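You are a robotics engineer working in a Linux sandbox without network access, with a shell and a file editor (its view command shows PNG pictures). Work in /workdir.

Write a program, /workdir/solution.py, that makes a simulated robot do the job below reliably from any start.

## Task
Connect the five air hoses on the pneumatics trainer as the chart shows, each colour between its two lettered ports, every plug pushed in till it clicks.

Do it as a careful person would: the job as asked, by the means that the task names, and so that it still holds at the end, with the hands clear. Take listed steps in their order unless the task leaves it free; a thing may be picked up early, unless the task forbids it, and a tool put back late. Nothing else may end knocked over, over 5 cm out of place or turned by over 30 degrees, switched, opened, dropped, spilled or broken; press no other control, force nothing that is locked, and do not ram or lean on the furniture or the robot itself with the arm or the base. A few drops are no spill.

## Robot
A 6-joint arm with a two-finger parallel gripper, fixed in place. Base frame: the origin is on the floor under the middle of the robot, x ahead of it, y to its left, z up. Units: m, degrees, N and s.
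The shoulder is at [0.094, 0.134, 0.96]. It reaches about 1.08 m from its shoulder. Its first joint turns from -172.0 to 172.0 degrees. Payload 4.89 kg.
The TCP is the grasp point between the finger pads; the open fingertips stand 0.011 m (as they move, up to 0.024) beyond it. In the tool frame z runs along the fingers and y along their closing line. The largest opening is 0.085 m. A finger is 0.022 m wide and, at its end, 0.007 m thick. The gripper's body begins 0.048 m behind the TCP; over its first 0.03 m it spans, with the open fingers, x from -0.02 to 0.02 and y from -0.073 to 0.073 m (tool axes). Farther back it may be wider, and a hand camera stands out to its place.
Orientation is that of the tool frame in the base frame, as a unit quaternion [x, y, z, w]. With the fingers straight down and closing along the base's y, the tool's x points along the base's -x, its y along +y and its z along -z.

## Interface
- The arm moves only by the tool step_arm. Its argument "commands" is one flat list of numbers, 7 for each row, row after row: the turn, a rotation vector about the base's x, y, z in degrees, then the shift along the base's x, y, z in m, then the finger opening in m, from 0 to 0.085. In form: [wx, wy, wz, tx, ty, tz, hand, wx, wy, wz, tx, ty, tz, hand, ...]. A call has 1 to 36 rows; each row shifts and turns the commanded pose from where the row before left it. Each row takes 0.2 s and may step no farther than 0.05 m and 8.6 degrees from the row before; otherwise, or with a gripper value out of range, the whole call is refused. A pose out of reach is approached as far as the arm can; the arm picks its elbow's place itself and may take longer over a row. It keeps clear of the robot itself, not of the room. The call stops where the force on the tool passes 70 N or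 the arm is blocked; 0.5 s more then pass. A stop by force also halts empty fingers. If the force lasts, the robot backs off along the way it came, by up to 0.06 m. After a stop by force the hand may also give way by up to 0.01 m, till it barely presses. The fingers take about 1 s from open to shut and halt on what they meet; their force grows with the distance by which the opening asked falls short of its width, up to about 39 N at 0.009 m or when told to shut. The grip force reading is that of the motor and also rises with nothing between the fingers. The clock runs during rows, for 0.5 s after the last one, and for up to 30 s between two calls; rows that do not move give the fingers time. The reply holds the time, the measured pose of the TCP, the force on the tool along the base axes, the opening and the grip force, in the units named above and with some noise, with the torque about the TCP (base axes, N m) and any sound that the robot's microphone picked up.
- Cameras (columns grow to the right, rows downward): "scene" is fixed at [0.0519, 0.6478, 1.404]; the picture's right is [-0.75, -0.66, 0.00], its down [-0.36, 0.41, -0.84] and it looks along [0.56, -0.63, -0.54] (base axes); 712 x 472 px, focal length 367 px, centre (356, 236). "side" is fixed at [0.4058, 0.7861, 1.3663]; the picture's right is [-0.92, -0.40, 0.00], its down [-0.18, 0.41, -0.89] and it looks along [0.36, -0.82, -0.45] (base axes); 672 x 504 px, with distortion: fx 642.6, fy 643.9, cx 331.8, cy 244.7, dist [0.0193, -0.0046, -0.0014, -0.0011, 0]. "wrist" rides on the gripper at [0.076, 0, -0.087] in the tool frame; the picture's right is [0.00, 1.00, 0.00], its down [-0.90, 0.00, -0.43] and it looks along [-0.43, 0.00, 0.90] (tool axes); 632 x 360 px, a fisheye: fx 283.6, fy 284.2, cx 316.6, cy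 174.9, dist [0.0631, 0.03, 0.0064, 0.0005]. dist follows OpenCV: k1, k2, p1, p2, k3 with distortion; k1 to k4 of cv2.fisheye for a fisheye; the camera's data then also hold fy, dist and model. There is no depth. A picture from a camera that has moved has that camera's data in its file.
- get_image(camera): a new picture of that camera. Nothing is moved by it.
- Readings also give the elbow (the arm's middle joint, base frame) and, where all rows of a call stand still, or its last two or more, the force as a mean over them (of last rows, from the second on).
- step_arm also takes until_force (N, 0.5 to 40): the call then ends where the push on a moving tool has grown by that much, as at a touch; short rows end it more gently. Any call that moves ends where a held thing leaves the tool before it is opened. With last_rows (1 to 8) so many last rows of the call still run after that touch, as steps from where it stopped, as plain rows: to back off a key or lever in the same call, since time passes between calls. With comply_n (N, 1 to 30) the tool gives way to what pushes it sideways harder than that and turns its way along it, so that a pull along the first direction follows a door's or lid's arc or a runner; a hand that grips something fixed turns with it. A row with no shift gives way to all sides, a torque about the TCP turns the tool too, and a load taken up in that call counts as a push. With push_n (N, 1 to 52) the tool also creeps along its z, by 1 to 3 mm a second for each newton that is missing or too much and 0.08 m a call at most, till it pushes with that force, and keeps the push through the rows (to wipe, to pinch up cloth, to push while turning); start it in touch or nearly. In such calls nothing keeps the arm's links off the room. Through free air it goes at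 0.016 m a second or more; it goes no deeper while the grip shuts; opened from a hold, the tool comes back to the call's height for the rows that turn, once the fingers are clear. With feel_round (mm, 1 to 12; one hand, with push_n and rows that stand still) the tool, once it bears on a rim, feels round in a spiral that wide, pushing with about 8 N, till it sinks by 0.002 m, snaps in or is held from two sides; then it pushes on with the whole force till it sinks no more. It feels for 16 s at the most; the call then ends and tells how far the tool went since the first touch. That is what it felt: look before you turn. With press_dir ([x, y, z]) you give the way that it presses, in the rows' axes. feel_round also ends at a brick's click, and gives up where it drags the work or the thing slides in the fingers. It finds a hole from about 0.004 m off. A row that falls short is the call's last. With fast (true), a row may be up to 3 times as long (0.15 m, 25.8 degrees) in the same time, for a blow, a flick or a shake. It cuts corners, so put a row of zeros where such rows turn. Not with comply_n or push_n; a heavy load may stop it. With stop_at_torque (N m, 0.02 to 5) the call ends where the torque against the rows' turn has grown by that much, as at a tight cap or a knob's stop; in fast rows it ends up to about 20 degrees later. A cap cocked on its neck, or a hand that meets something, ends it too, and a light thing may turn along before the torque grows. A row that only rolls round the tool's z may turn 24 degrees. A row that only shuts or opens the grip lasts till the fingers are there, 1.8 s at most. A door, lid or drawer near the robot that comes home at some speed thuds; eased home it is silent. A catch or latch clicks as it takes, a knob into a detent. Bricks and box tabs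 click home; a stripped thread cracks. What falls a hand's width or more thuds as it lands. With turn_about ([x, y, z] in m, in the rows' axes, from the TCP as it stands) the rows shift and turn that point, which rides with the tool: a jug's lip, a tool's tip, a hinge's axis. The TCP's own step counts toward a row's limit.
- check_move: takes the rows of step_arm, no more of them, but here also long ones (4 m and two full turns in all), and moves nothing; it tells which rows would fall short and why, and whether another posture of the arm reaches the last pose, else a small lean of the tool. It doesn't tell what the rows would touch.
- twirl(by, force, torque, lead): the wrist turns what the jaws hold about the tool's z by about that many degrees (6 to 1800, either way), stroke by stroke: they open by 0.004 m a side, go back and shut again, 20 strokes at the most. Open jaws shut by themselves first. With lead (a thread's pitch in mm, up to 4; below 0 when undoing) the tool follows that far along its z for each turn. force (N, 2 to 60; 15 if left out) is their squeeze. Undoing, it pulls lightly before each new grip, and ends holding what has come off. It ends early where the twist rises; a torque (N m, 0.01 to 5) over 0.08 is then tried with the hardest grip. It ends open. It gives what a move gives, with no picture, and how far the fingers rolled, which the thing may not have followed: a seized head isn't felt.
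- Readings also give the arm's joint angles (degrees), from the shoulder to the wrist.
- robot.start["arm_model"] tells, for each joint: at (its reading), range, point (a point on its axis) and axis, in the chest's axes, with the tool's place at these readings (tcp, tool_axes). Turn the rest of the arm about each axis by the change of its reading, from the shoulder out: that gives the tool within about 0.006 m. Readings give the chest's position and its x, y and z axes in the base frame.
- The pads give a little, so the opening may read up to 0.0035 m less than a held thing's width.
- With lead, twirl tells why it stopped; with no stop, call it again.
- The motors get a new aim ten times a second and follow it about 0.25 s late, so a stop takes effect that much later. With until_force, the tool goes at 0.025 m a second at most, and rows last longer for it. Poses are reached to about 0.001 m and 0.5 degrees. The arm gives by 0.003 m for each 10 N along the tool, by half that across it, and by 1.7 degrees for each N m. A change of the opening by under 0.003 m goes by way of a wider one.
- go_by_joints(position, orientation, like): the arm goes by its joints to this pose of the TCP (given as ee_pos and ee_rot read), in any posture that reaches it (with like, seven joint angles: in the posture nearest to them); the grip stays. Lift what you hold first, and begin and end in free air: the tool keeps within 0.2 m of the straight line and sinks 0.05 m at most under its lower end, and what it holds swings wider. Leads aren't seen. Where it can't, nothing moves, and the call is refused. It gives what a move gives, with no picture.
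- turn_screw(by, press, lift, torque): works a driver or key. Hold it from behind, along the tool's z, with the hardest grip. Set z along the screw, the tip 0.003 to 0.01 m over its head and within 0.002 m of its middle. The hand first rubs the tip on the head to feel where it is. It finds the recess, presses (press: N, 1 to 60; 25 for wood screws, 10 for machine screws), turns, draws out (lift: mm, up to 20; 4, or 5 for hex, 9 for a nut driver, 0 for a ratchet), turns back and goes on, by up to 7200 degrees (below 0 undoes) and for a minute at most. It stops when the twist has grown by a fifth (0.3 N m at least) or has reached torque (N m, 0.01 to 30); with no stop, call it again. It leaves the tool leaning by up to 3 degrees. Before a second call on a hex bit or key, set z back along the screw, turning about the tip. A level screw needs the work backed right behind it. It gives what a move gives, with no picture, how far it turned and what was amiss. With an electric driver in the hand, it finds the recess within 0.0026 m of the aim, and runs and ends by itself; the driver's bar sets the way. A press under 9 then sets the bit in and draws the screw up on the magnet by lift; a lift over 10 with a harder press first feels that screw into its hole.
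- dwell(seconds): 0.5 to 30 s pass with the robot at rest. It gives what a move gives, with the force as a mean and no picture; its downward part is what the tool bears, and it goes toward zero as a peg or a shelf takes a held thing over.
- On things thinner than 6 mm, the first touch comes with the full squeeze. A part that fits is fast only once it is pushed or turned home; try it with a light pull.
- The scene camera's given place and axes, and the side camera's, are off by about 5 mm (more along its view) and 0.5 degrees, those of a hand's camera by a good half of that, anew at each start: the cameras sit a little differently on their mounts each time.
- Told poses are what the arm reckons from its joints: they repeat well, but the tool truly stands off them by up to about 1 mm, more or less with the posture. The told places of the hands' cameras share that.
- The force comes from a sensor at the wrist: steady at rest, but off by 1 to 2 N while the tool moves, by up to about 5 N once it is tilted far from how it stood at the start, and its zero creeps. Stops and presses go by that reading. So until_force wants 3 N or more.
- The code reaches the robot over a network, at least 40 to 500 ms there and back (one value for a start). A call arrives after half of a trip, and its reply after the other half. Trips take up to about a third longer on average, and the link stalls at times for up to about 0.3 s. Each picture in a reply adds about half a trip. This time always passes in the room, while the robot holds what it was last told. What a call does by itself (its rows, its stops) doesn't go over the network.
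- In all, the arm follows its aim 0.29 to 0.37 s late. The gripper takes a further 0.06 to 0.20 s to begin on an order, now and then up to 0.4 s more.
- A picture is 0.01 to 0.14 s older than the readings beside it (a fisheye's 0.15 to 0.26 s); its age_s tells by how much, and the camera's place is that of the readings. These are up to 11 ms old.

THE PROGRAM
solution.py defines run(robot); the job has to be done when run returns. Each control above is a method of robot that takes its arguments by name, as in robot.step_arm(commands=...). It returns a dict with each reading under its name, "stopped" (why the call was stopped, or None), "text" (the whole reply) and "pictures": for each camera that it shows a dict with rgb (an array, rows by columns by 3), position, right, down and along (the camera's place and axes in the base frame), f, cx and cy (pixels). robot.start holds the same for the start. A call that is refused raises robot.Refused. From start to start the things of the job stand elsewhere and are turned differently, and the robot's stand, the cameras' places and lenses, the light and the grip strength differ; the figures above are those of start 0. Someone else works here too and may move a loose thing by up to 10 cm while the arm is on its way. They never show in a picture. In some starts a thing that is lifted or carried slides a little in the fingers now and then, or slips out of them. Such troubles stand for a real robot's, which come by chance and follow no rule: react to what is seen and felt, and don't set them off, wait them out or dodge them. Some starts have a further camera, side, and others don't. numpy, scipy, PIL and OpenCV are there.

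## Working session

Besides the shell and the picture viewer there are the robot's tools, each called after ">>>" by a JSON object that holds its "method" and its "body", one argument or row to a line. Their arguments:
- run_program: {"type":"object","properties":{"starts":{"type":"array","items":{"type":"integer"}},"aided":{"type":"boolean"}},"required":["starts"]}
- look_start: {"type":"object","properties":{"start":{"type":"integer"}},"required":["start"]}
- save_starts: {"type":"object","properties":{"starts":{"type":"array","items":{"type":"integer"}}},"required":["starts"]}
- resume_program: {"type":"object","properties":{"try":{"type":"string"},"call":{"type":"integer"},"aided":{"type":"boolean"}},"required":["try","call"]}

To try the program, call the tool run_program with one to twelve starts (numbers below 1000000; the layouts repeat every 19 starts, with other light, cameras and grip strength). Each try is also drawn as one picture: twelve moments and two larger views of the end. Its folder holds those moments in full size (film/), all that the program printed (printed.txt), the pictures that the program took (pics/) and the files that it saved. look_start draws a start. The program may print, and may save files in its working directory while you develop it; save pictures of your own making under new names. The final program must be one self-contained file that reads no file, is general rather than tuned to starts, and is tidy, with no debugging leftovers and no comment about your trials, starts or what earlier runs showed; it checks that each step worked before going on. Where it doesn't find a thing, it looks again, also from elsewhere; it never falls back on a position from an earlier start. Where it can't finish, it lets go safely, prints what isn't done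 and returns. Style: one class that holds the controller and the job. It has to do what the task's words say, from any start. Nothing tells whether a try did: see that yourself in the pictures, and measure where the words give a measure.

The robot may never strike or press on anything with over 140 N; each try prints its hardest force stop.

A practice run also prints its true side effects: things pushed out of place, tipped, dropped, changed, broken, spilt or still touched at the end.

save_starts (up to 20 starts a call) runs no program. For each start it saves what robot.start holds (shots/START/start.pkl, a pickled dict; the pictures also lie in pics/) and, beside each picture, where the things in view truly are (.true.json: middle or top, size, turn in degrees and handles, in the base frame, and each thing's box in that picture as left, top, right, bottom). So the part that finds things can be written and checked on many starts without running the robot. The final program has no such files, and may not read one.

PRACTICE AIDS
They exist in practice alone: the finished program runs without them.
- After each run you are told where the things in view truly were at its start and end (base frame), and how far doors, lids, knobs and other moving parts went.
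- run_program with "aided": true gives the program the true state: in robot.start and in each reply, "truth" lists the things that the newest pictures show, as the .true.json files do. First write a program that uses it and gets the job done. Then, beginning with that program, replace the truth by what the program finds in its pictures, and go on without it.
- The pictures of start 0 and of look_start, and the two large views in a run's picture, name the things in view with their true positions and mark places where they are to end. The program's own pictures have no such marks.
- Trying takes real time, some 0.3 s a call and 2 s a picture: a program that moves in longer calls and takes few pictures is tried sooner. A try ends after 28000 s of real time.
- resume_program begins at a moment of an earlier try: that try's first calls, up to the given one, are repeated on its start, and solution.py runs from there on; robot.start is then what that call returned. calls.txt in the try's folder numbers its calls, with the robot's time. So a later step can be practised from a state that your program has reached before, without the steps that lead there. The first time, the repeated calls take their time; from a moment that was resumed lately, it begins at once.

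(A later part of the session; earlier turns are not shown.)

```bash
cd /workdir && cat dev/src/c_arm.py && cat dev/src/z_dev.py
```

```text
# ------------------------------------------------------------ arm and obstacles

def measure_arm(start):
    """The arm's link lengths and joint ranges, from the model that the robot gives."""
    model = start["arm_model"]
    point, axis = np.array(model["point"]), np.array(model["axis"])
    to_tool = np.array(model["tcp"]) - point[5]
    return SimpleNamespace(
        base=np.array(start["chest position"]) + point[0],
        upper=length(np.cross(point[3] - point[1], axis[1])),
        fore=length(np.cross(point[4] - point[3], axis[1])),
        offset=(point[5] - point[0]) @ axis[1],
        wrist=abs(to_tool @ axis[5]), tool=to_tool @ axis[6], ranges=np.array(model["range"]))


def arm_spheres(arm, position, axes):
    """Spheres (x, y, z, radius) round the wrist and forearm, or None out of easy reach."""
    hub = position - arm.tool * axes[:, 2] - arm.base
    swing = bearing(hub) - np.degrees(np.arcsin(min(arm.offset / length(hub[:2]), 1.0)))
    ahead, left = heading(swing), heading(swing + 90)
    link = unit(np.cross(left, axes[:, 2]))
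    knuckle = hub + arm.wrist * link
    end = knuckle - arm.offset * left
    reach = length(end)
    if not 0.19 < reach < arm.upper + arm.fore - 0.008 or abs(left @ axes[:, 2]) > 0.92:
        return None
    slope = np.arctan2(end[2], end @ ahead) + np.arccos(
        (arm.upper ** 2 + reach ** 2 - arm.fore ** 2) / (2 * arm.upper * reach))
    elbow = arm.upper * (np.cos(slope) * ahead + np.sin(slope) * Z)
    roll = np.degrees(np.arctan2(np.cross(link, axes[:, 0]) @ axes[:, 2], link @ axes[:, 0]))
    if abs(roll) > arm.ranges[-1, 1] - 10:
        return None
    centres = np.vstack([np.linspace(hub + 0.09 * axes[:, 2], hub - 0.03 * axes[:, 2], 5),
                         np.linspace(hub, knuckle + 0.03 * link, 5),
                         np.linspace(knuckle, end - 0.03 * left, 6), np.linspace(end, elbow, 10)])
    return np.column_stack([centres + arm.base, np.where(np.arange(len(centres)) < 2, 0.047, 0.06)])


def hand_spheres(opening):
    """Spheres (x, y, z, radius) that cover the hand and its camera, in the tool frame."""
    def block(xs, ys, zs, radius, spacing):
        ticks = [np.linspace(a, b, int(np.ceil(abs(b - a) / spacing)) + 1) for a, b in (xs, ys, zs)]
        return [point + (radius,) for point in itertools.product(*ticks)]

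    gap = opening / 2
    finger = np.array(
        block((-0.011, 0.011), (gap, gap + 0.007), (-0.012, FINGERTIP), 0.0, 0.008)
        + block((-0.009, 0.009), (gap + 0.012,) * 2, (-0.012, 0.011), 0.003, 0.009)
        + block((-0.016, 0.016), (gap + 0.003, gap + 0.03), (-0.04, -0.02), 0.005, 0.011)
        + block((-0.018, 0.018), (0.005, max(0.056, gap + 0.03)), (-0.09, -0.045), 0.006, 0.012))
    angles = np.linspace(0, 2 * np.pi, 18, endpoint=False)
    body = [(0.036 * np.cos(a), 0.036 * np.sin(a), z, 0.007)
            for a in angles for z in np.linspace(-0.15, -0.095, 5)]
    connector = block((-0.054, -0.04), (-0.014, 0.014), (-0.12, -0.085), 0.006, 0.014)
    camera = block((0.083, 0.083), (-0.005, 0.005), (-0.1, -0.1), 0.023, 0.01)
    stalk = np.linspace((0.04, 0, -0.127, 0.011), (0.07, 0, -0.108, 0.011), 4)
    return np.vstack([finger, finger * [1, -1, 1, 1], body, connector, camera, stalk])


def make_box(origin, axes, xs, ys, zs):
    limits = np.array([xs, ys, zs], float)
    return origin + axes @ limits.mean(axis=1), axes, np.ptp(limits, axis=1) / 2


def plug_box(plug):
    return make_box(plug.centre, np.column_stack([plug.axis, *np.linalg.svd(plug.axis[None])[2][1:]]),
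                    (-0.019, 0.017), (-PLUG_RADIUS, PLUG_RADIUS), (-PLUG_RADIUS, PLUG_RADIUS))


def box_distance(box, points):
    centre, axes, half = box
    beyond = np.abs((points - centre) @ axes) - half
    return length(np.maximum(beyond, 0)) + np.minimum(beyond.max(axis=-1), 0)


def blend(start, end, fractions):
    """Tool poses between two, with the roll never passing through the wrist's far side."""
    def split(position, axes):
        hinge = np.cross(-Z, axes[:, 2])
        tilt = unit(hinge) * np.arctan2(length(hinge), -axes[2, 2])
        neutral = bearing(position) - 10
        return np.append(tilt, neutral + wrap(bearing(-Rotation.from_rotvec(-tilt).apply(axes[:, 0])) - neutral))

    first, last = split(*start), split(*end)
    poses = []
    for fraction in fractions:
        mixed = first + fraction * (last - first)
        poses.append((start[0] + fraction * (end[0] - start[0]),
                      Rotation.from_rotvec(mixed[:3]).as_matrix() @ hand_axes(mixed[3], 0)))
    return poses


def pose_steps(poses):
    """Turn (degrees) and shift from each pose to the next, as step_arm takes them."""
    return np.array([np.concatenate([Rotation.from_matrix(b[1] @ a[1].T).as_rotvec(degrees=True),
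                                     b[0] - a[0]]) for a, b in zip(poses, poses[1:])])


def step_count(start, end, stride, degrees):
    steps = pose_steps(blend(start, end, np.linspace(0, 1, 7)))
    return int(6 * max(length(steps[:, :3]).max() / degrees, length(steps[0, 3:]) / stride)) + 1


def grip_pose(centre, axis, slant, facing=1, roll=0.0, setback=GRIP_SETBACK, bite=0.0055):
    """The tool pose that pinches a rod with the lower corners of the pads.

    The hand leans back over the rod's tail by slant and sideways by roll; the
    corners reach bite beyond its axis.  The pads sit behind its middle, so that
    they stay clear of the port when a plug is home.  The camera is on the tip's
    side, or with a facing of -1 on the tail's.
    """
    above = turn(axis, roll) @ unit(Z - 0.05 * X * abs(axis[2]) - axis * axis[2])
    above = unit(above - axis * (above @ axis))
    cos, sin = np.cos(np.radians(slant)), np.sin(np.radians(slant))
    x, z = cos * axis + sin * above, sin * axis - cos * above
    steepness = max(abs(sin / cos), 1e-6)
    along_tip = min(bite / steepness, 2 * FINGER_HALF_WIDTH * cos)
    way = 1.0 if slant >= 0 else -1.0
    corner = centre - bite * above - axis * (setback + way * (along_tip - bite * steepness) / 2)
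    return corner + way * FINGER_HALF_WIDTH * x - FINGERTIP * z, np.column_stack([x, np.cross(z, x), z]) * (facing, facing, 1)


def raised(pose, height):
    return pose[0] + height * Z, pose[1]




# ======================= DEV =======================
import pickle, time, sys, traceback
np.set_printoptions(precision=4, suppress=True, linewidth=200)
_LOG = open('log.txt', 'w')
class _Proxy:
    def __init__(s, r): s.r = r; s.start = r.start; s.Refused = r.Refused; s.n = CALL0; s.truth = None
    def __getattr__(s, k):
        f = getattr(s.r, k)
        def g(**kw):
            o = f(**kw); s.n += 1
            if k == 'get_image':
                s.truth = o.get('truth'); P = dict(o['pictures'][kw['camera']]); P['truth'] = s.truth; P['p'], P['R'] = s.job.pose; P['mount'] = s.job.mount
                P['held'] = s.job.held and (s.job.held.rod.colour, *s.job.held_plug())
                pickle.dump(P, open(f'c{s.n:03d}{kw["camera"][:2]}.pkl', 'wb'))
            else:
                ex = [l[:70] for l in o['text'].split('\n') if not l.startswith(('time_s', 'ee_', 'wrist_', 'width', 'gripper_f', 'joint', 'elbow', 'chest', 'mean f')) and 'changed by as much' not in l and l != 'heard: snap']
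                if ex: s.job.log('   >', ex, o.get('wrist_force'))
            return o
        return g
class Dev(HoseJob):
    def log(s, *a): print(f'[{s.robot.n} {s.reply["time_s"]:.0f}s]', *a, file=_LOG, flush=True)
    def snap(s):
        if SNAP: s.robot.get_image(camera='side' if 'side' in s.cams else 'scene')
    def true(s, colour): return [(t['centre'], t['tilt']) for t in s.robot.truth or [] if t['name'] == colour + ' hose plug']
    def survey(s):
        if STATE: s.__dict__.update(pickle.load(open(STATE, 'rb'))); return
        s.cams = list(s.robot.start['pictures'])
        super().survey(); s.log('survey', s.trainer, s.mount, s.circuit)
    def advance(s, colour):
        import zlib
        pickle.dump({k: v for k, v in s.__dict__.items() if k not in ('robot', 'reply', 'pose', 'hands', 'fails', 'views')}, open(f's{s.robot.n:03d}.pkl', 'wb'))
        s.log('=== advance', colour, ''.join(s.filled), f'real {time.time()-T0:.0f}')
        try: super().advance(colour)
        except RuntimeError as e:
            s.log('!!! FAIL', e); s.snap(); s.fails += 1
            if s.fails > MAXFAIL: raise KeyError('too many failures')
            raise
    def locate(s, colour):
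        P = super().locate(colour)
        for p in P: s.log('plug', p.centre, p.axis, round(p.score, 2), 'local', s.from_trainer(p.centre).round(3), min(s.true(colour), key=lambda t: length(t[0]-p.centre), default=''))
        return P
    def pick(s, g):
        s.log('pick', g.rod.centre, np.round(g.style,4), 'lead', g.rod.lead, g.opening, 'pinch', round(g.pinch, 2)); super().pick(g)
        s.log('held', g.centre, g.width, s.reply['gripper_force'])
    def check_grip(s, v):
        c = s.held_plug()[0]; t = min(s.true(s.held.rod.colour), key=lambda t: length(t[0]-c), default=None)
        if t: s.log('true-held', (t[0]-c).round(4)*1000, t[1])
        if SNAP > 1: s.snap()
        return super().check_grip(v)
    def insert(s, port):
        super().insert(port); s.log('inserted', port); s.snap()
def run(robot):
    global T0; T0 = time.time()
    r = _Proxy(robot); j = Dev(r); r.job = j; j.fails = 0
    try: j.run()
    except Exception: j.log('FAIL', traceback.format_exc(limit=-4, chain=False))
    j.log('END', j.filled, j.attempts, f'real {time.time()-T0:.0f}'); print('filled', len(j.filled), 'fails', j.fails, f'real {time.time()-T0:.0f}')
```

```bash
cd /workdir && sed -n 1,400p dev/src/d_job.py
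```

```text
# ----------------------------------------------------------------------- job

HANG = 0.25          # how far the free plug of a lifted hose hangs under the held one
TETHER = 0.205       # how far apart the plugs are when a hose is drawn out but not pulled
CRUISE = 0.24        # height over the table at which the fingers clear connected hoses
HOVER = 0.012        # height over the ports at which a plug's tip waits
SKIM = 0.002         # height over a port at which a plug's tip comes in
TEST_PULL = 2.5      # N
STIFFNESS = 3200     # N/m with which the arm pushes down
# Ways to come to a port: from which side, from how far, how far past it, and the search's width in mm.
APPROACHES = ((0, 0.055, 0.0, 4), (50, 0.04, 0.03, 5), (180, 0.025, 0.04, 6), (-50, 0.04, 0.03, 7))
CELL = 0.002
ATTEMPTS = 16
ORDER = ("green", "blue", "orange", "yellow", "red")


class HoseJob:
    """Controls the arm and connects the hoses.  A step that fails raises RuntimeError."""

    def __init__(self, robot):
        self.robot = robot
        self.arm = measure_arm(robot.start)
        self.clicks = 0
        self.in_doubt = False
        self.caught = False
        self.note(robot.start)
        self.opening = WIDE_OPEN
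        self.hands = {}
        self.mount = np.zeros(6)
        self.trainer = None
        self.table = None
        self.chart = []
        self.circuit = {}
        self.filled = {}
        self.whereabouts = {}
        self.attempts = dict.fromkeys(HUES, 0)
        self.missed = []
        self.sighted = []
        self.views = []
        self.held = None

    # ---- moving

    def note(self, reply):
        self.reply = reply
        self.clicks += any(sound in str(reply.get("heard")) for sound in ("snap", "click"))
        self.in_doubt |= "pop" in str(reply.get("heard"))
        self.pose = np.array(reply["ee_pos"], float), Rotation.from_quat(reply["ee_rot"]).as_matrix()

    def send(self, steps, **options):
        """Run the steps; returns why they were stopped, if they were."""
        rows = np.column_stack([steps, np.full(len(steps), self.opening)])
        for first in range(0, len(rows), 36):
            self.note(self.robot.step_arm(commands=rows[first:first + 36].ravel().tolist(), **options))
            if self.held and self.reply["width"] < 0.5 * self.held.width:
                self.held = None
                raise RuntimeError("it slipped out of the fingers")
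            if self.reply["stopped"]:
                break
        return self.reply["stopped"]

    def move(self, *poses, stride=0.04, rest=2):
        """Go straight through the poses, easing in and out."""
        stops = [self.pose, *poses]
        counts = [step_count(a, b, stride, 7.5) for a, b in zip(stops, stops[1:])]
        bounds = np.concatenate([[0], np.cumsum(counts)])
        progress = np.cumsum(np.convolve(np.ones(bounds[-1]), np.ones(5 if self.held else 1)))
        track = [self.pose]
        for done in progress * bounds[-1] / progress[-1]:
            leg = min(np.searchsorted(bounds, done) - 1, len(counts) - 1)
            track += blend(stops[leg], stops[leg + 1], [(done - bounds[leg]) / counts[leg]])
        guard = {"until_force": 7} if self.held and self.held.may_snag else {}
        stopped = self.send(np.vstack([pose_steps(track), np.zeros((rest, 6))]), **guard)
        if stopped or length(self.pose[0] - poses[-1][0]) > 0.01:
            raise RuntimeError(f"the arm did not get there: {stopped}")

    def creep(self, shift, force, stride=0.001):
        """Shift the tool until it meets this force; tells whether it did."""
        count = int(length(shift) / stride) + 1
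        return bool(self.send(np.tile(np.append(np.zeros(3), shift / count), (count, 1)),
                              until_force=force))

    def set_fingers(self, opening):
        self.opening = opening
        self.send(np.zeros((2, 6)))

    def travel(self, pose):
        """Go to a pose through free air, if need be by way of higher ones."""
        def over(stop, height):
            top = np.append(stop[0][:2], max(stop[0][2], self.table + height))
            return [(top, stop[1]), (top, self.carry_axes(top)), (top - 0.08 * X, self.carry_axes(top))]

        routes = [[pose]]
        for height in (0.12, CRUISE + 0.02, CRUISE + 0.12):
            ups, downs = over(self.pose, height), over(pose, height)
            routes += [[stop, pose] for stop in downs + ups]
            routes += [[up, down, pose] for up in ups for down in downs]
        for mind_hoses in (True, False):
            for route in routes if mind_hoses else routes[::-1]:
                if self.route_is_free([self.pose] + route, mind_hoses):
                    return self.move(*route)
        raise RuntimeError("no free way for the arm")

    def carry_axes(self, position):
        return hand_axes(0.7 * bearing(position - self.arm.base), 25)

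    # ---- the room as the planner knows it

    def on_trainer(self, x, y, z=0.0):
        return self.trainer[:3] + turn(Z, self.trainer[3]) @ (x, y, z)

    def from_trainer(self, points):
        return (points - self.trainer[:3]) @ turn(Z, self.trainer[3])

    def mouth(self, port):
        return self.on_trainer(*PORTS[port], PORT_HEIGHT)

    def obstacles(self):
        parts = [((-0.111, 0.111), (-0.211, 0.211), (-0.02, 0.0115)),   # board
                 ((-0.062, -0.028), (-0.178, 0.021), (0, 0.044)),       # main valve
                 ((-0.062, -0.028), (0.057, 0.188), (0, 0.044)),        # start valve
                 ((-0.063, -0.027), (0.06, 0.096), (0, 0.059)),         # its button, with room to spare
                 ((0.041, 0.079), (0.042, 0.19), (0, 0.044)),           # air supply
                 ((0.044, 0.076), (0.05, 0.082), (0, 0.059)),           # its gauge
                 ((0.042, 0.078), (-0.195, 0.023), (0, 0.044))]         # cylinder
        parts += [((x - 0.009, x + 0.009), (y - 0.009, y + 0.009),
                   (0, PORT_HEIGHT + (0.045 if name in self.filled else 0.0)))
                  for name, (x, y) in PORTS.items()]
        axes = turn(Z, self.trainer[3])
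        return [make_box(self.trainer[:3], axes, *part) for part in parts] + self.chart

    def body_spheres(self, pose, opening):
        links = arm_spheres(self.arm, *pose)
        if links is None:
            return None
        if opening not in self.hands:
            self.hands[opening] = hand_spheres(opening or 2 * PLUG_RADIUS)
        hand = self.hands[opening]
        return np.vstack([np.column_stack([pose[0] + hand[:, :3] @ pose[1].T, hand[:, 3]]), links])

    def clearance(self, pose, opening, extra=()):
        """The room between the robot and all hard things; below zero where it cannot be."""
        spheres = self.body_spheres(pose, opening)
        if spheres is None:
            return -1.0
        points = spheres[:, :3]
        height = points[:, 2] - self.table
        gaps = [height + 0.001, np.maximum(self.on_map(self.bulk, points), height - 0.055)]
        gaps += [box_distance(box, points) for box in [*self.obstacles(), *extra]]
        return np.min(np.min(gaps, axis=0) - spheres[:, 3])

    def hose_space(self):
        """Boxes round the room that connected hoses may take up."""
        sides = [PORTS[port][1] for port in self.filled]
        return [make_box(self.trainer[:3], turn(Z, self.trainer[3]), (-0.13, 0.13),
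                         (min(sides) - 0.07, max(sides) + 0.07), (0, CRUISE - 0.05))] if sides else []

    def route_is_free(self, route, mind_hoses=False):
        extra = self.hose_space() if mind_hoses else []
        least = min(0.01, min(self.clearance(end, self.opening, extra) for end in (route[0], route[-1])) - 0.001)
        least = max(least, -0.1)
        for start, end in zip(route, route[1:]):
            fractions = np.linspace(0, 1, step_count(start, end, 0.02, 8) + 1)[1:]
            if any(self.clearance(pose, self.opening, extra) < least for pose in blend(start, end, fractions)):
                return False
        return True

    def start_map(self):
        """A grid over the table round the trainer that tells where each colour lies."""
        self.corner = self.trainer[:2] - (0.26, 0.85)
        self.cells = self.corner + CELL * np.moveaxis(np.indices((340, 850)), 0, -1)
        self.litter = {name: np.zeros(self.cells.shape[:2], bool) for name in [*HUES, "other"]}
        self.bulk = np.ones(self.cells.shape[:2])

    def update_map(self, views):
        floor = np.dstack([self.cells, np.full(self.cells.shape[:2], self.table)])
        seen = np.array([in_sight(view, floor) & (length(floor - view.origin) < 0.5) for view in views])
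        fresh = seen.sum(axis=0) >= 2
        unseen = ~seen[:, fresh]
        layers = [[project(view, floor[fresh] + height * Z) for view in views]
                  for height in (0.0, 0.003, 0.006, 0.01, 0.014, 0.018)]
        for name, grid in self.litter.items():
            hits = [[sample(view.mask[name], pixels) > 0.2 for view, pixels in zip(views, layer)]
                    for layer in layers]
            grid[fresh] = (np.array(hits) | unseen).all(axis=1).any(axis=0)
        local = self.from_trainer(floor)
        beside = np.abs(local[..., 1]) > 0.26
        dense = np.any([cv2.blur(self.litter[colour].astype(np.float32), (35, 35)) > 0.55
                        for colour in HUES], axis=0) & beside
        self.bulk = self.distances(dense) - 0.035

    def distances(self, grid):
        return CELL * np.minimum(cv2.distanceTransform((~grid).astype(np.uint8), cv2.DIST_L2, 5), 500)

    def litter_distances(self, names):
        return self.distances(np.any([self.litter[name] for name in names], axis=0))

    def on_map(self, grid, points):
        index = np.moveaxis((np.atleast_2d(points)[..., :2] - self.corner) / CELL, -1, 0)
        return ndimage.map_coordinates(grid, index, order=1, mode="nearest")

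    # ---- looking

    def look(self):
        return make_view(self.robot.get_image(camera="wrist")["pictures"]["wrist"], self.mount)

    def look_from(self, eye, target, yaw=None):
        """A picture of target, with the camera as near to eye as is safe."""
        self.opening = WIDE_OPEN
        inward = -unit((eye - self.arm.base) * (1, 1, 0))
        yaw = 0.5 * bearing(-inward) if yaw is None else yaw
        offsets = sorted(itertools.product(np.arange(0, 0.3, 0.025), np.arange(0, 0.2, 0.03)), key=sum)
        for back, up in offsets:
            place = eye + back * inward + up * Z
            sight = target - place
            lean = np.degrees(np.arctan2(sight @ heading(yaw), -sight[2]))
            for below_middle in (15, 3):
                axes = hand_axes(yaw, np.clip(lean - below_middle, -20, 50))
                pose = place - axes @ CAMERA_IN_HAND, axes
                if self.clearance(pose, WIDE_OPEN, self.hose_space()) > 0.015:
                    self.travel(pose)
                    return self.look()
        raise RuntimeError("no place to look from")

    def find_trainer(self):
        """Look over the table from well above until the pattern of the ports shows."""
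        views = []
        self.move((np.append(self.pose[0][:2], max(self.pose[0][2], self.arm.base[2] + 0.24)), self.pose[1]))
        for x, y in ((0.55, 0.1), (0.57, -0.08), (0.66, 0.02), (0.6, 0.28), (0.6, -0.26), (0.42, 0.0)):
            self.move((self.arm.base + (x, y, 0.24), hand_axes(0, 12)))
            views.append(self.look())
            pose = match_ports(spots(views[-3:], "blue", 0.004, 0.011, fill=True))
            if pose is not None:
                pose, _, agreeing = fit_trainer(views[-3:], pose, self.mount, calibrate=True)
                if agreeing >= 9:
                    self.trainer, self.table = pose, pose[2]
                    return views[-3:]
        raise RuntimeError("the trainer was not found")

    def read_chart(self):
        """Read which ports each colour joins, and note where the chart stands."""
        axes = turn(Z, self.trainer[3])
        self.chart = [make_box(self.trainer[:3], axes, (0.1, 0.45), (-0.3, 0.3), (0, 0.29))]
        views = []
        for x, y, z in ((-0.12, -0.06, 0.36), (-0.12, 0.08, 0.36), (-0.1, -0.04, 0.29), (-0.08, 0.1, 0.33),
                        (-0.08, -0.1, 0.38), (-0.2, 0.03, 0.3)):
            views.append(self.look_from(self.on_trainer(x, y, z), self.on_trainer(0.25, 0, 0.17), self.trainer[3]))
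            dots = [(colour, point) for colour in HUES
                    for point in self.from_trainer(spots(views[-2:], colour, 0.0055, 0.012))
                    if 0.1 < point[0] < 0.42 and abs(point[1]) < 0.3 and 0.085 < point[2] < 0.25]
            reading = read_dots(dots)
            if reading:
                break
        else:
            raise RuntimeError("the chart could not be read")
        self.circuit, dots = reading
        rise = np.mean([dots[name] for name in BACK_ROW], 0) - np.mean([dots[name] for name in FRONT_ROW], 0)
        skew = bearing(dots["E"] - dots["K"] + dots["A"] - dots["D"]) - 90
        lean = np.arctan2(rise @ heading(skew), rise[2])
        middle = (dots["E"] + dots["K"]) / 2 - 0.007 * Y
        foot = self.on_trainer(*(middle - middle[2] * (Z + np.tan(lean) * heading(skew))))
        axes = axes @ turn(Z, skew)
        self.chart = [make_box(foot, axes @ turn(Y, np.degrees(lean)), (-0.006, 0.02), (-0.218, 0.218), (0, 0.325)),
                      make_box(foot, axes, (0.1, 0.22), (-0.2, 0.2), (0, 0.17))]
        return views

    def survey(self):
        """Find the trainer, the chart and the hoses, and calibrate the camera on the ports."""
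        views = self.find_trainer()
        self.start_map()
        views += self.read_chart()
        for eye, yaw in (((-0.03, 0.13, 0.28), -75), ((-0.18, 0.08, 0.17), 0), ((-0.18, -0.08, 0.17), 0),
                         ((-0.04, 0.0, 0.25), 0), ((-0.03, -0.13, 0.28), 75)):
            views.append(self.look_from(self.on_trainer(*eye), self.on_trainer(-0.02, 0, PORT_HEIGHT), yaw))
        self.trainer, self.mount, agreeing = fit_trainer(views, self.trainer, self.mount, calibrate=True)
        if agreeing < 25:
            raise RuntimeError("the ports were not seen well enough")
        self.table = self.trainer[2]
        for side in (-1, 1):
            self.scan(self.on_trainer(0.03, 0.39 * side), Y, height=0.3)

    def inspect(self):
        """See afresh where the trainer stands and which plugs are in their ports."""
        views = []
        for eye in ((-0.2, -0.1, 0.24), (-0.2, 0.1, 0.24), (-0.12, 0.0, 0.3), (-0.16, 0.2, 0.32), (-0.16, -0.2, 0.32)):
            views.append(self.look_from(self.on_trainer(*eye), self.on_trainer(0.03, 0, PORT_HEIGHT), self.trainer[3]))
            if len(views) < 3:
                continue
            points = np.vstack([spots(views, "blue", 0.004, 0.011, fill=True)]
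                               + [spots(views, colour, 0.0045, 0.017) - SEAT * Z for colour in set(self.filled.values())])
            pose = match_ports(points[np.abs(points[:, 2] - self.table - PORT_HEIGHT) < 0.009])
            pose = self.trainer if pose is None else np.array([*pose[:2], self.table, pose[3]])
            pose, _, agreeing = fit_trainer(views, pose, self.mount, calibrate=False, filled=self.filled)
            self.log("inspect", pose - self.trainer, agreeing)
            if agreeing >= 11:
                break
        else:
            raise RuntimeError("the trainer was not found again")
        if length(ring_centres(pose, PORTS) - ring_centres(self.trainer, PORTS)).max() > 0.0015:
            self.trainer = np.array([*pose[:2], self.table, pose[3]])
        for port, colour in list(self.filled.items()):
            seat = self.mouth(port) + BODY_END * Z
            scores = [plug_score([view], colour, seat[None], -Z[None])[0] for view in views if in_sight(view, seat)]
            self.log("seat", port, np.round(scores, 2))
            if scores and np.median(scores) < 0.3:
                print(f"the {colour} plug has come out of port {port}")
                del self.filled[port]
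        self.in_doubt = False

    def confirm_trainer(self, views):
        """Make sure that these views show blue where the ports are thought to be."""
        rings = ring_centres(self.trainer, PORTS)
        shown = []
        for view in views:
            near = rings + RING_RADIUS * unit((view.origin - rings) * (1, 1, 0))
            blue = cv2.dilate(view.mask["blue"], np.ones((5, 5), np.uint8))
            shown += list(sample(blue, project(view, near))[in_sight(view, near) & (length(near - view.origin) < 0.35)] > 0.5)
        if len(shown) >= 4 and np.mean(shown) < 0.7: self.log("confirm", np.mean(shown), len(shown))
        if len(shown) >= 4 and np.mean(shown) < 0.35:
            self.in_doubt = True
            raise RuntimeError("the trainer is not where it was")

    def is_loose_place(self, point):
        """Whether a plug seen here can be a loose one: not on the chart, in a block or in a port."""
        x, y, z = self.from_trainer(point)
        if not (-0.3 < x < 0.3 and abs(y) < 0.8 and -0.002 < z < 0.16):
            return False
        if any(length(point - self.mouth(port) - BODY_END * Z) < 0.012 for port in self.filled):
            return False
        return min(box_distance(box, point) for box in self.obstacles()) > 0.002

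    def scan(self, target, across, height=0.23):
        """Look at a place from both sides and note the loose plugs there."""
        across = unit(across * (1, 1, 0))
        middle = np.append(target[:2], self.table + height) - 0.03 * X
        eyes = sorted((middle + 0.1 * across, middle - 0.1 * across), key=lambda eye: length(eye - self.pose[0]))
        self.take_in([self.look_from(eye, target) for eye in eyes])

    def scan_further(self, target):
        """Add a view from a third side to the last scan."""
        first, second = (view.origin for view in self.views[:2])
        middle, aside = (first + second) / 2, unit(np.cross(second - first, Z))
        eye = middle - 0.13 * aside * np.sign(aside @ (middle - self.arm.base))
        self.take_in(self.views + [self.look_from(eye, target)])

    def take_in(self, views):
        self.views = views
        self.update_map(views)
        self.sighted = [plug for colour in HUES if self.open_ports(colour)
                        for plug in find_plugs(views, colour, self.is_loose_place)]
        for plug in self.sighted[::-1]:
            if plug.score > 0.9 or (plug.score > 0.75 and plug.colour not in self.whereabouts):
                self.whereabouts[plug.colour] = plug.centre, plug.axis

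    def locate(self, colour):
        """The loose plugs of a hose: sought where they were last known, then all over."""
        places = [self.on_trainer(x, y) for x in (0.0, -0.14) for y in (0.34, -0.34, 0.12, -0.12, 0.56, -0.56)]
        traces = self.litter_distances([colour])
        places.sort(key=lambda place: self.on_map(traces, place)[0] > 0.08)
        for place in [None] + places:
            if place is not None:
                self.scan(place, Y, height=0.3)
            for _ in range(2):
                if colour in self.whereabouts:
                    plugs = self.examine(colour, *self.whereabouts.pop(colour))
                    if plugs:
                        return plugs
        raise RuntimeError("its plugs were not found")

    def examine(self, colour, centre, axis):
        """The plugs of this colour near a point, measured from close by."""
        def near():
            return [plug for plug in self.sighted if plug.colour == colour and length(plug.centre - centre) < 0.11]

        self.scan(centre, np.cross(axis + 0.01 * X, Z))
        baseline = self.views[1].origin - self.views[0].origin
        if not near() or any(length(np.cross(baseline, plug.axis)) < 0.11 or plug.score < 0.95 for plug in near()):
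            self.scan_further(centre)
        least = max([0.72] + [plug.score - 0.2 for plug in near()])
        return [self.settled(plug) for plug in near() if plug.score > least][:len(self.open_ports(colour))]

    def ground(self, point):
        """The height of the table or the board under a point."""
        x, y, _ = self.from_trainer(point)
        return self.table + BOARD[2] * (abs(x) < BOARD[0] and abs(y) < BOARD[1])

    def settled(self, plug):
        """The plug, put exactly level on the ground if it looks to lie so."""
        resting = self.ground(plug.centre) + PLUG_REST
        plug.level = abs(plug.centre[2] - resting) < 0.0025 and abs(plug.axis[2]) < 0.07
        if plug.level:
            plug.centre[2], plug.axis = resting, unit(plug.axis * (1, 1, 0))
        plug.centre[2] = max(plug.centre[2], resting)
        return plug

    # ---- planning

    def open_ports(self, colour):
        return [port for port in self.circuit[colour] if port not in self.filled]
```

```bash
cd /workdir && sed -n 400,840p dev/src/d_job.py
```

```text
    def anchor(self, colour):
        """The port that one end of this hose is already in, if any."""
        return next((port for port in self.circuit[colour] if port in self.filled), None)

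    def upright_pose(self, grip, centre, yaw):
        """The tool pose that holds the plug tip down with its middle at centre."""
        axes = hand_axes(self.trainer[3] + yaw, np.degrees(np.arctan2(grip.axis[0], grip.axis[2])))
        return centre - axes @ grip.centre, axes

    def insertion_yaw(self, grip, port):
        """The hand's heading for this port that fits and keeps it farthest from seated hoses, or None."""
        def crowding(yaw):
            spine = PORTS[port] - np.outer(np.linspace(0.03, 0.16, 8), heading(yaw)[:2])
            cost = 0.5 * (yaw / 60) ** 2
            for other, colour in self.filled.items():
                weight, scale = (3, 0.09) if colour == grip.rod.colour else (1, 0.06)
                cost += weight * np.exp(-(length(spine - PORTS[other]).min() / scale) ** 2)
            return cost

        for yaw in sorted(range(-60, 61, 15), key=crowding):
            pose = self.upright_pose(grip, self.mouth(port) + BODY_END * Z, yaw)
            if all(self.clearance(raised(pose, up), 0.026) > 0.002 for up in (0, 0.03, 0.1)):
                return yaw
        return None

    def grip_options(self, rod, slants, facing=1, rolls=(0,), setbacks=(GRIP_SETBACK,), litter=None):
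        """The ways to grip a plug or a piece of hose that hit nothing, the best first."""
        others = [plug_box(plug) for plug in self.sighted if litter is not None and plug is not rod and plug.score > 0.8]
        openings = (0.02, 0.015, 0.01) if rod.lead else (0.03, 0.025, 0.021)
        bite = min(0.0055, rod.centre[2] - self.ground(rod.centre))
        options = []
        for (rank, slant), roll, setback, opening in itertools.product(enumerate(slants), rolls, setbacks, openings):
            style = slant, facing, roll, setback, bite
            pose = grip_pose(rod.centre, rod.axis, *style)
            away = unit(pose[1] @ (np.sin(np.radians(slant)), 0, -np.cos(np.radians(slant))) + Z * abs(rod.axis[2]))
            if any(self.clearance((pose[0] + back * away, pose[1]), opening, others) < 0 for back in (0, 0.015, 0.035)):
                continue
            pinch = 0.0
            if litter is not None:
                jaws = np.array(list(itertools.product(
                    np.linspace(-0.011, 0.011, 7), np.linspace(-1, 1, 15) * (opening / 2 + 0.007), (0.012, 0.018, FINGERTIP))))
                jaws = pose[0] + jaws @ pose[1].T
                low = jaws[jaws[:, 2] < self.table + 0.009]
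                pinch = np.clip(1 - self.on_map(litter, low) / 0.003, 0, 1).mean() if len(low) else 0.0
            misses = sum(1 + (other.style[:4] == style[:4]) for other in self.missed
                         if length(other.rod.centre - rod.centre) < 0.007 and abs(other.style[0] - slant) <= 15)
            options.append(SimpleNamespace(
                rod=rod, style=style, opening=opening, away=away, pinch=pinch, misses=misses,
                centre=(rod.centre - pose[0]) @ pose[1], axis=rod.axis @ pose[1],
                cost=(rank + abs(roll) / 5 + 150 * (openings[0] - opening) + 60 * pinch + 4 * misses
                      - 5 * rod.score + 200 * abs(setback - setbacks[0]) + (8 + 60 * rod.lead) * bool(rod.lead))))
            if litter is None:
                break
        return sorted(options, key=lambda option: option.cost)

    def first_port(self, colour):
        """The port to fill first: one from which the free end reaches the table, at the back if may be."""
        return max(self.circuit[colour], key=lambda port: abs(PORTS[port][1]) + 0.5 * PORTS[port][0])

    def plan_tail(self, colour, port):
        """Where on the table to lay the free plug while the other goes into this port."""
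        room = self.litter_distances([name for name in HUES if name != colour])
        choices = []
        for angle in range(-30, 31, 5):
            axis = heading(self.trainer[3] + np.sign(PORTS[port][1]) * (90 - angle))
            tails = [make_rod(colour, self.mouth(port) + (PLUG_REST - PORT_HEIGHT) * Z + reach * axis, axis)
                     for reach in (TETHER, TETHER - 0.025)]
            x = self.from_trainer(tails[0].centre)[0]
            free = np.minimum(self.on_map(room, tails[0].centre + np.outer(np.linspace(-0.04, 0.03, 8), axis)), 0.035)
            cost = (abs(angle) / 40 + 10 * abs(x) + 10 * (x < -0.07) - 100 * free.mean()
                    + 2 * sum(not self.grip_options(tail, (45,)) for tail in tails))
            choices.append((cost, tails[0]))
        return min(choices, key=lambda choice: choice[0])[1]

    def plan_rest(self, grip):
        """A free place to lay the held plug so that it can be gripped for a port from there."""
        rod, colour = grip.rod, grip.rod.colour
        room = self.litter_distances([name for name in HUES if name != colour])
        own = self.litter_distances([colour, "other"])
        anchor = self.anchor(colour)
        source = self.mouth(anchor) if anchor else rod.centre - 0.13 * rod.axis
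        choices = []
        for x, y, side in itertools.product(np.arange(-0.075, 0.08, 0.015), np.arange(0.23, 0.58, 0.02), (-1, 1)):
            centre = self.on_trainer(x, side * y, PLUG_REST)
            pull = (centre - source) * (1, 1, 0)
            if anchor and not 0.15 < length(pull) < TETHER + 0.04:
                continue
            for bend in range(-60, 61, 15):
                axis = heading(bearing(pull) + bend)
                body = centre + np.outer((-0.015, 0, 0.02), axis)
                cost = ((bend / 40) ** 2 + 12 * length(centre - self.pose[0]) * (not anchor) + 60 * max(0.29 - y, 0)
                        + 30 * max(0.17 - length(pull), 0) - 120 * min(self.on_map(room, body).min(), 0.035)
                        - 60 * min(self.on_map(own, body).min(), 0.03))
                choices.append((cost, make_rod(colour, centre, axis)))
        rests = [rest for _, rest in sorted(choices, key=lambda choice: choice[0])]
        for angles, slant in (((-20, 20), 40), ((0,), 30), ((), 0)):
            for rest in rests:
                turned = (make_rod(colour, rest.centre, turn(Z, angle) @ rest.axis) for angle in angles)
                if (all(self.grip_options(other, (slant,)) for other in turned)
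                        and self.grip_options(rest, (min(grip.style[0], 45),), grip.style[1])):
                    return rest
        raise RuntimeError("no free place to lay it")

    # ---- handling a plug

    def held_plug(self):
        return self.pose[0] + self.pose[1] @ self.held.centre, self.pose[1] @ self.held.axis

    def pick(self, grip):
        """Grip a plug or its hose, after a last look that it still lies there, and lift it a little."""
        rod = grip.rod
        centre, axis = rod.centre, rod.axis
        pose = grip_pose(centre, axis, *grip.style)
        self.opening = grip.opening
        self.missed.append(grip)
        self.travel((pose[0] + 0.03 * grip.away, pose[1]))
        if not rod.lead:
            view = self.look()
            centre, axis = fit_plug([view], rod.colour, centre, axis, slack=0.002, swing=0.03)
            if plug_score([view], rod.colour, centre[None], axis[None])[0] < min(0.7, rod.score - 0.25):
                raise RuntimeError("the plug is no longer where it was seen")
            sight = centre - view.origin
            centre = centre + sight * ((rod.centre - centre) @ grip.away) / (sight @ grip.away)
            axis = unit(axis * (1, 1, 0)) if rod.level else axis
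            pose = grip_pose(centre, axis, *grip.style)
        touched = self.creep(pose[0] + 0.004 * grip.away - self.pose[0], 4, stride=0.003)
        touched = touched or self.creep(pose[0] - 0.005 * rod.level * grip.away - self.pose[0], 3.5, stride=0.0007)
        short = (self.pose[0] - pose[0]) @ grip.away
        if short > 0.002:
            raise RuntimeError("the fingers met something beside the plug")
        if touched:
            centre = centre + (short + 0.001) * rod.level * Z
            self.move((pose[0] + (short + 0.0013) * grip.away, pose[1]), rest=0)
        self.set_fingers(0.0)
        grip.width = self.reply["width"]
        if not (0.0008 < grip.width < 0.0075 if rod.lead else 0.0095 < grip.width < 0.0165):
            raise RuntimeError("the fingers did not close on it alone")
        grip.centre = (centre - self.pose[0]) @ self.pose[1] * (1, 0, 1)
        grip.axis = unit(axis @ self.pose[1] * (1, 0, 1))
        grip.may_snag, grip.slid = self.ground(centre) > self.table, 0.0
        self.held = self.missed.pop()
        self.move((self.pose[0] + 0.03 * grip.away, self.pose[1]), rest=0)

    def check_grip(self, view):
        """Make sure that the plug sits in the fingers as it did, but for a small slide along its axis."""
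        grip = self.held
        marks = plug_marks(view, grip.rod.colour, *self.held_plug())
        if marks is None:
            raise RuntimeError("the plug does not show between the fingers")
        shifts = marks - MARKS
        self.log("marks", shifts.round(4) * 1000)
        grip.centre = grip.centre + np.median(shifts) * grip.axis
        grip.slid += np.median(shifts)
        if not -0.003 < grip.slid < 0.006:
            raise RuntimeError("the plug has slid in the fingers")

    def lay_tail(self, port):
        """Lift the whole hose, set its free plug down beside the trainer and pay it out toward the port."""
        colour = self.held.rod.colour
        tail = self.plan_tail(colour, port)
        self.log("tail", port, self.from_trainer(tail.centre))
        top = self.table + HANG + 0.08
        start = self.pose[0]
        landing = np.append((tail.centre + 0.035 * tail.axis)[:2], top)
        stops = [np.append(start[:2], top), landing - 0.05 * heading(0.7 * bearing(landing))]
        sides = self.from_trainer(np.array(stops))[:, 1]
        if sides[0] * sides[1] < 0 or abs(sides[0]) < 0.22:
            height = HANG + (CRUISE - 0.02 if self.filled else 0.14)
            stops[1:1] = [self.on_trainer(-0.05, side, height) for side in np.clip(sides, -0.33, 0.33)]
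        poses = [self.within_reach(stop) for stop in stops]
        self.move(self.within_reach(start + 0.08 * Z), *poses, stride=0.025, rest=6)
        self.held.may_snag = False
        hanging = self.hanging_plug(colour)
        shift = (landing - hanging) * (1, 1, 0)
        touchdown = self.pose[0] + shift + (self.table + PLUG_END - hanging[2]) * Z
        self.move(self.within_reach(self.pose[0] + shift), self.within_reach(touchdown - 0.005 * Z), stride=0.015, rest=0)
        self.whereabouts[colour] = tail.centre, tail.axis
        end = self.over_port(port, HOVER, *APPROACHES[0][:2])
        parts = np.linspace(0, 1, 9)[1:]
        drop = self.pose[0][2] - end[0][2]
        sagging = [raised(pose, drop * (part - np.interp(part, (0, 0.125, 0.6, 1), (0, 0.15, 0.88, 1))))
                   for pose, part in zip(blend(self.pose, end, parts), parts)]
        self.move(*map(self.lifted_clear, sagging[:-1]), end, stride=0.015, rest=0)

    def lifted_clear(self, pose):
        """The pose, raised as far as it takes to keep the hand off what is under it."""
        heights = np.arange(0, 0.12, 0.005)
        return raised(pose, next((up for up in heights if self.clearance(raised(pose, up), self.opening) > 0.008), 0))

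    def within_reach(self, position):
        """A carrying pose at this position, or as near to it as the arm reaches."""
        outward = unit((position - self.arm.base) * (1, 1, 0))
        for back, lean in itertools.product(np.arange(0, 0.3, 0.01), (25, 32, 40)):
            pose = position - back * outward, hand_axes(0.7 * bearing(outward), lean)
            if self.clearance(pose, self.opening) > 0.01 and arm_spheres(self.arm, pose[0] + 0.01 * outward, pose[1]) is not None:
                return pose
        raise RuntimeError("out of the arm's reach")

    def hanging_plug(self, colour):
        """Where the free plug hangs under the hand: as seen, or else as expected."""
        centre, axis = self.held_plug()
        expected = centre - 0.04 * axis * (1, 1, 0) - (HANG + 0.02) * Z
        view = self.look()
        directions, sizes = blobs(view, colour)
        reach = (expected[2] - view.origin[2]) / np.minimum(directions[:, 2], -0.01)
        points = (view.origin + reach[:, None] * directions)[(reach * sizes > 0.0055) & (reach * sizes < 0.012)]
        points = points[length(points - expected) < 0.08]
        if len(points) == 0:
            return expected
        return points[plug_score([view], colour, points, -Z[None]).argmax()]

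    def over_port(self, port, height, approach=0, distance=0.0):
        """The tool pose with the held plug's tip this high over a port, and this far short of it."""
        yaw = self.insertion_yaw(self.held, port)
        if yaw is None:
            raise RuntimeError(f"the hand does not fit at port {port}")
        short = distance * heading(self.trainer[3] + yaw + approach)
        return self.upright_pose(self.held, self.mouth(port) + (PLUG_END + height) * Z - short, yaw)

    def carry_tethered(self, pose):
        """Swing the held plug round the front of its seated mate to a pose.

        The hose stays drawn out and ahead of the fingers, so it cannot loop round the hand.
        """
        grip = self.held
        root = self.mouth(self.anchor(grip.rod.colour)) + BODY_END * Z
        ends = [self.from_trainer(stop[0] + stop[1] @ grip.centre) - self.from_trainer(root) for stop in (self.pose, pose)]
        tether, room_in_front = TETHER - 0.8 * grip.rod.lead, self.from_trainer(root)[0] + 0.12
        parts = np.linspace(0, 1, 7)
        stops = []
        for part, (_, axes) in zip(parts, blend(self.pose, pose, 0.55 + 0.45 * parts)):
            way = heading(np.interp(part, (0, 1), [bearing(end) % 360 for end in ends]))
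            radius = min(np.interp(part, (0, 1), [length(end[:2]) for end in ends]), 0.9 * tether,
                         room_in_front / max(-way[0], 0.01))
            height = max(np.sqrt(tether ** 2 - radius ** 2), grip.rod.lead + 0.04)
            stop = root + turn(Z, self.trainer[3]) @ way * radius + height * Z - axes @ grip.centre, axes
            stops.append(stop if self.clearance(stop, 0.0) > 0.005 else self.within_reach(stop[0]))
        self.move(*stops, pose, stride=0.02, rest=0)

    def insert(self, port):
        """Push the held plug into the port until it clicks, let go and draw back.

        The plug comes in low and level, so that it brushes slack hose aside
        rather than pinning it to the port.
        """
        self.held.may_snag = False
        for approach, distance, beyond, search_width in APPROACHES:
            if self.clearance(self.over_port(port, SKIM, approach, distance), 0.0) < 0.002:
                distance = 0.0
            self.move(self.over_port(port, HOVER, approach, distance), stride=0.015)
            self.confirm_trainer([self.look()])
            stations = (0.015, -beyond, 0.0) if beyond else (0.015, 0.0)
            if not any(self.creep(self.over_port(port, SKIM, approach, min(distance, station))[0] - self.pose[0], 5, 0.004)
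                       for station in stations):
                self.check_grip(self.look())
                self.move(self.over_port(port, SKIM), rest=0)
                if self.push_home(port, search_width):
                    break
            self.creep(0.03 * Z, 7, 0.004)
        else:
            self.in_doubt = True
            raise RuntimeError(f"the plug did not click into port {port}")
        self.filled[port] = self.held.rod.colour
        self.let_go()
        self.withdraw()

    def push_home(self, port, search_width):
        """Press the plug down, feeling for the hole if need be; tells whether it is home and holds."""
        def depth():
            return self.mouth(port)[2] + PLUG_END - self.held_plug()[0][2]

        unloaded, clicks = self.reply["wrist_force"][2], self.clicks
        self.creep(-0.012 * Z, 5, stride=0.0007)
        touch = depth()
        search = {"feel_round": search_width} if depth() < 0.003 else {}
        self.send(np.zeros((10, 6)), push_n=18, press_dir=[0, 0, -1], **search)
        pushed = depth()
        self.log("touch", round(touch, 4), "pushed", self.from_trainer(self.held_plug()[0] - PLUG_END * Z) - self.from_trainer(self.mouth(port)), self.reply["wrist_force"])
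        for _ in range(6):
            pull = unloaded - self.reply["wrist_force"][2]
            if pull > TEST_PULL or depth() < pushed - 0.002:
                break
            self.send([[0, 0, 0, 0, 0, (TEST_PULL + 1.5 - pull) / STIFFNESS], [0] * 6])
        self.log("pull", round(pull, 1), round(depth(), 4))
        if depth() < max(pushed - 0.002, 0.006 if self.clicks > clicks else 0.009):
            return False
        self.send([[0, 0, 0, 0, 0, -TEST_PULL / STIFFNESS]])
        return True

    def let_go(self):
        self.held = None
        self.set_fingers(0.026)

    def withdraw(self):
        """Feel the open hand's way out of the hoses, trying other ways where one holds it back."""
        start, axes = self.pose
        back, across = -axes[:, 2], unit(axes[:, 1] * (1, 1, 0))
        unloaded = np.array(self.reply["wrist_force"])
        for side, up, out in ((0, 0, 0.07), (0.07, 0.04, 0.07), (-0.07, 0.04, 0.07), (0, 0.04, 0),
                              (0.12, 0.02, 0.03), (-0.12, 0.02, 0.03)):
            way = start + np.cumsum([0.03 * back, side * across + up * Z, out * back], axis=0)
            way = [*(way if up else way[2:]), way[2] + max(self.table + CRUISE - way[2][2], 0) * (Z + 0.2 * back * (1, 1, 0))]
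            trail = [(start + 0.03 * back, axes)]
            for point in way:
                if self.creep(point - self.pose[0], 3.5, 0.005) or length(self.reply["wrist_force"] - unloaded) > 3:
                    break
                trail.append((point, axes))
            else:
                return
            self.log("caught", side, up, self.reply["wrist_force"] - unloaded)
            self.move(*trail[::-1], stride=0.01)
        self.caught = True
        raise RuntimeError("a hose holds the hand")

    def rise(self):
        """Lift the hand to where it is clear of the hoses."""
        height = self.table + CRUISE - self.pose[0][2]
        if height > 0.01 and self.filled and self.ground(self.pose[0]) > self.table:
            self.withdraw()
        elif height > CRUISE - 0.08:
            self.move(raised(self.pose, 0.035), stride=0.02, rest=0)

    def lay_down(self):
        """Lay the held plug on a free place, drawing its hose behind it, and let go."""
        grip = self.held
        colour, lead = grip.rod.colour, grip.rod.lead
        rest = self.plan_rest(grip)
        self.log("rest", self.from_trainer(rest.centre), rest.axis)
        pose = grip_pose(rest.centre + lead * (0.4 * Z - 0.7 * rest.axis), rest.axis, min(grip.style[0], 45), grip.style[1])
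        run_up = self.lifted_clear((pose[0] + (0.7 * lead - 0.03) * rest.axis + (0.035 + 0.6 * lead) * Z, pose[1]))
        run_up = run_up if self.clearance(run_up, self.opening) > 0.005 else raised(pose, 0.035)
        direct = not grip.may_snag and self.route_is_free([self.pose, run_up], mind_hoses=True)
        if self.anchor(colour) and (self.ground(self.pose[0]) > self.table or not direct):
            self.carry_tethered(run_up)
        else:
            if grip.may_snag:
                self.move(self.within_reach(np.append(self.pose[0][:2], self.table + CRUISE + lead)))
            self.travel(run_up)
        self.move(self.lifted_clear(raised(pose, 0.018)), stride=0.015, rest=0)
        self.creep(-0.017 * Z, 4, stride=0.002)
        self.whereabouts[colour] = rest.centre, rest.axis
        self.let_go()
        self.move(raised(self.pose, 0.033), rest=0)

    # ---- the job

    def advance(self, colour):
        """Put one plug of this hose into its port, or lay it so that this can be done next."""
        plugs = self.locate(colour)
        self.confirm_trainer(self.views)
        litter = self.litter_distances([name for name in HUES if name != colour])
        port = self.open_ports(colour)[0] if self.anchor(colour) else self.first_port(colour)
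        grips = [grip for plug in plugs for grip in self.grip_options(plug, (45, 40, 35, 30), litter=litter)]
        for grip in sorted(grips, key=lambda grip: grip.cost):
            if not grip.misses and self.insertion_yaw(grip, port) is not None:
                self.pick(grip)
                if self.anchor(colour):
                    self.carry_tethered(self.over_port(port, HOVER, *APPROACHES[0][:2]))
                else:
                    self.lay_tail(port)
                return self.insert(port)
        self.pick(self.any_grip(plugs, litter))
        self.lay_down()

    def any_grip(self, plugs, litter):
        """The best grip for moving one of these plugs to a better place, if need be by its hose."""
        def facing(rod):
            return 1 if abs(wrap(bearing(rod.axis) - bearing(rod.centre) + 10)) > 40 else -1

        grips = [grip for plug in plugs for grip in self.grip_options(
            plug, (0, 15, -15, 30, -30, 45, 60, 75), facing(plug), setbacks=(0.003, -0.008, 0.014), litter=litter)]
        if all(grip.misses for grip in grips):
            if len(self.views) < 3:
                sighted = self.sighted
                self.scan_further(plugs[0].centre)
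                self.sighted = sighted
            rods = plugs + [rod for plug in plugs for rod in trace_hose(self.views, plug)]
            grips += [grip for rod in rods for grip in self.grip_options(
                rod, (0, 25, -25, 50, 75), facing(rod), rolls=(0, 20, -20), setbacks=(0.0,), litter=litter)]
        if not grips:
            raise RuntimeError("its plugs cannot be gripped")
        return min(grips, key=lambda grip: grip.cost)

    def recover(self):
        """After a failed step: put down what is held and get the hand clear."""
        try:
            if self.held:
                self.lay_down()
        except (RuntimeError, self.robot.Refused):
            self.set_down_here()
        if self.opening < 0.01:
            self.let_go()
        self.rise()

    def set_down_here(self):
        if self.held:
            self.held = None
            self.creep(min(self.table + 0.03 - self.pose[0][2], 0) * Z, 4, stride=0.004)
            self.let_go()

    def next_colour(self):
        """The hose to work on: the inner ones first, but one that keeps failing waits its turn."""
        waiting = [colour for colour in ORDER if self.open_ports(colour) and self.attempts[colour] < ATTEMPTS]
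        return min(waiting, key=lambda colour: self.attempts[colour] // 8, default=None)

    def connect_all(self):
        self.survey()
        while colour := self.next_colour():
            self.attempts[colour] += 1
            try:
                self.advance(colour)
            except (RuntimeError, self.robot.Refused) as trouble:
                if self.caught:
                    raise
                print(f"{colour} hose: {trouble}; trying again")
                self.recover()
            if self.in_doubt or not self.next_colour():
                self.inspect()

    def run(self):
        try:
            self.connect_all()
        except (RuntimeError, self.robot.Refused) as trouble:
            print(f"Stopped: {trouble}")
            self.set_down_here()
        missing = [port for port in PORTS if port not in self.filled]
        print(f"Not done: no plug in {', '.join(missing)}" if missing else "All five hoses are connected.")


def run(robot):
    HoseJob(robot).run()
```

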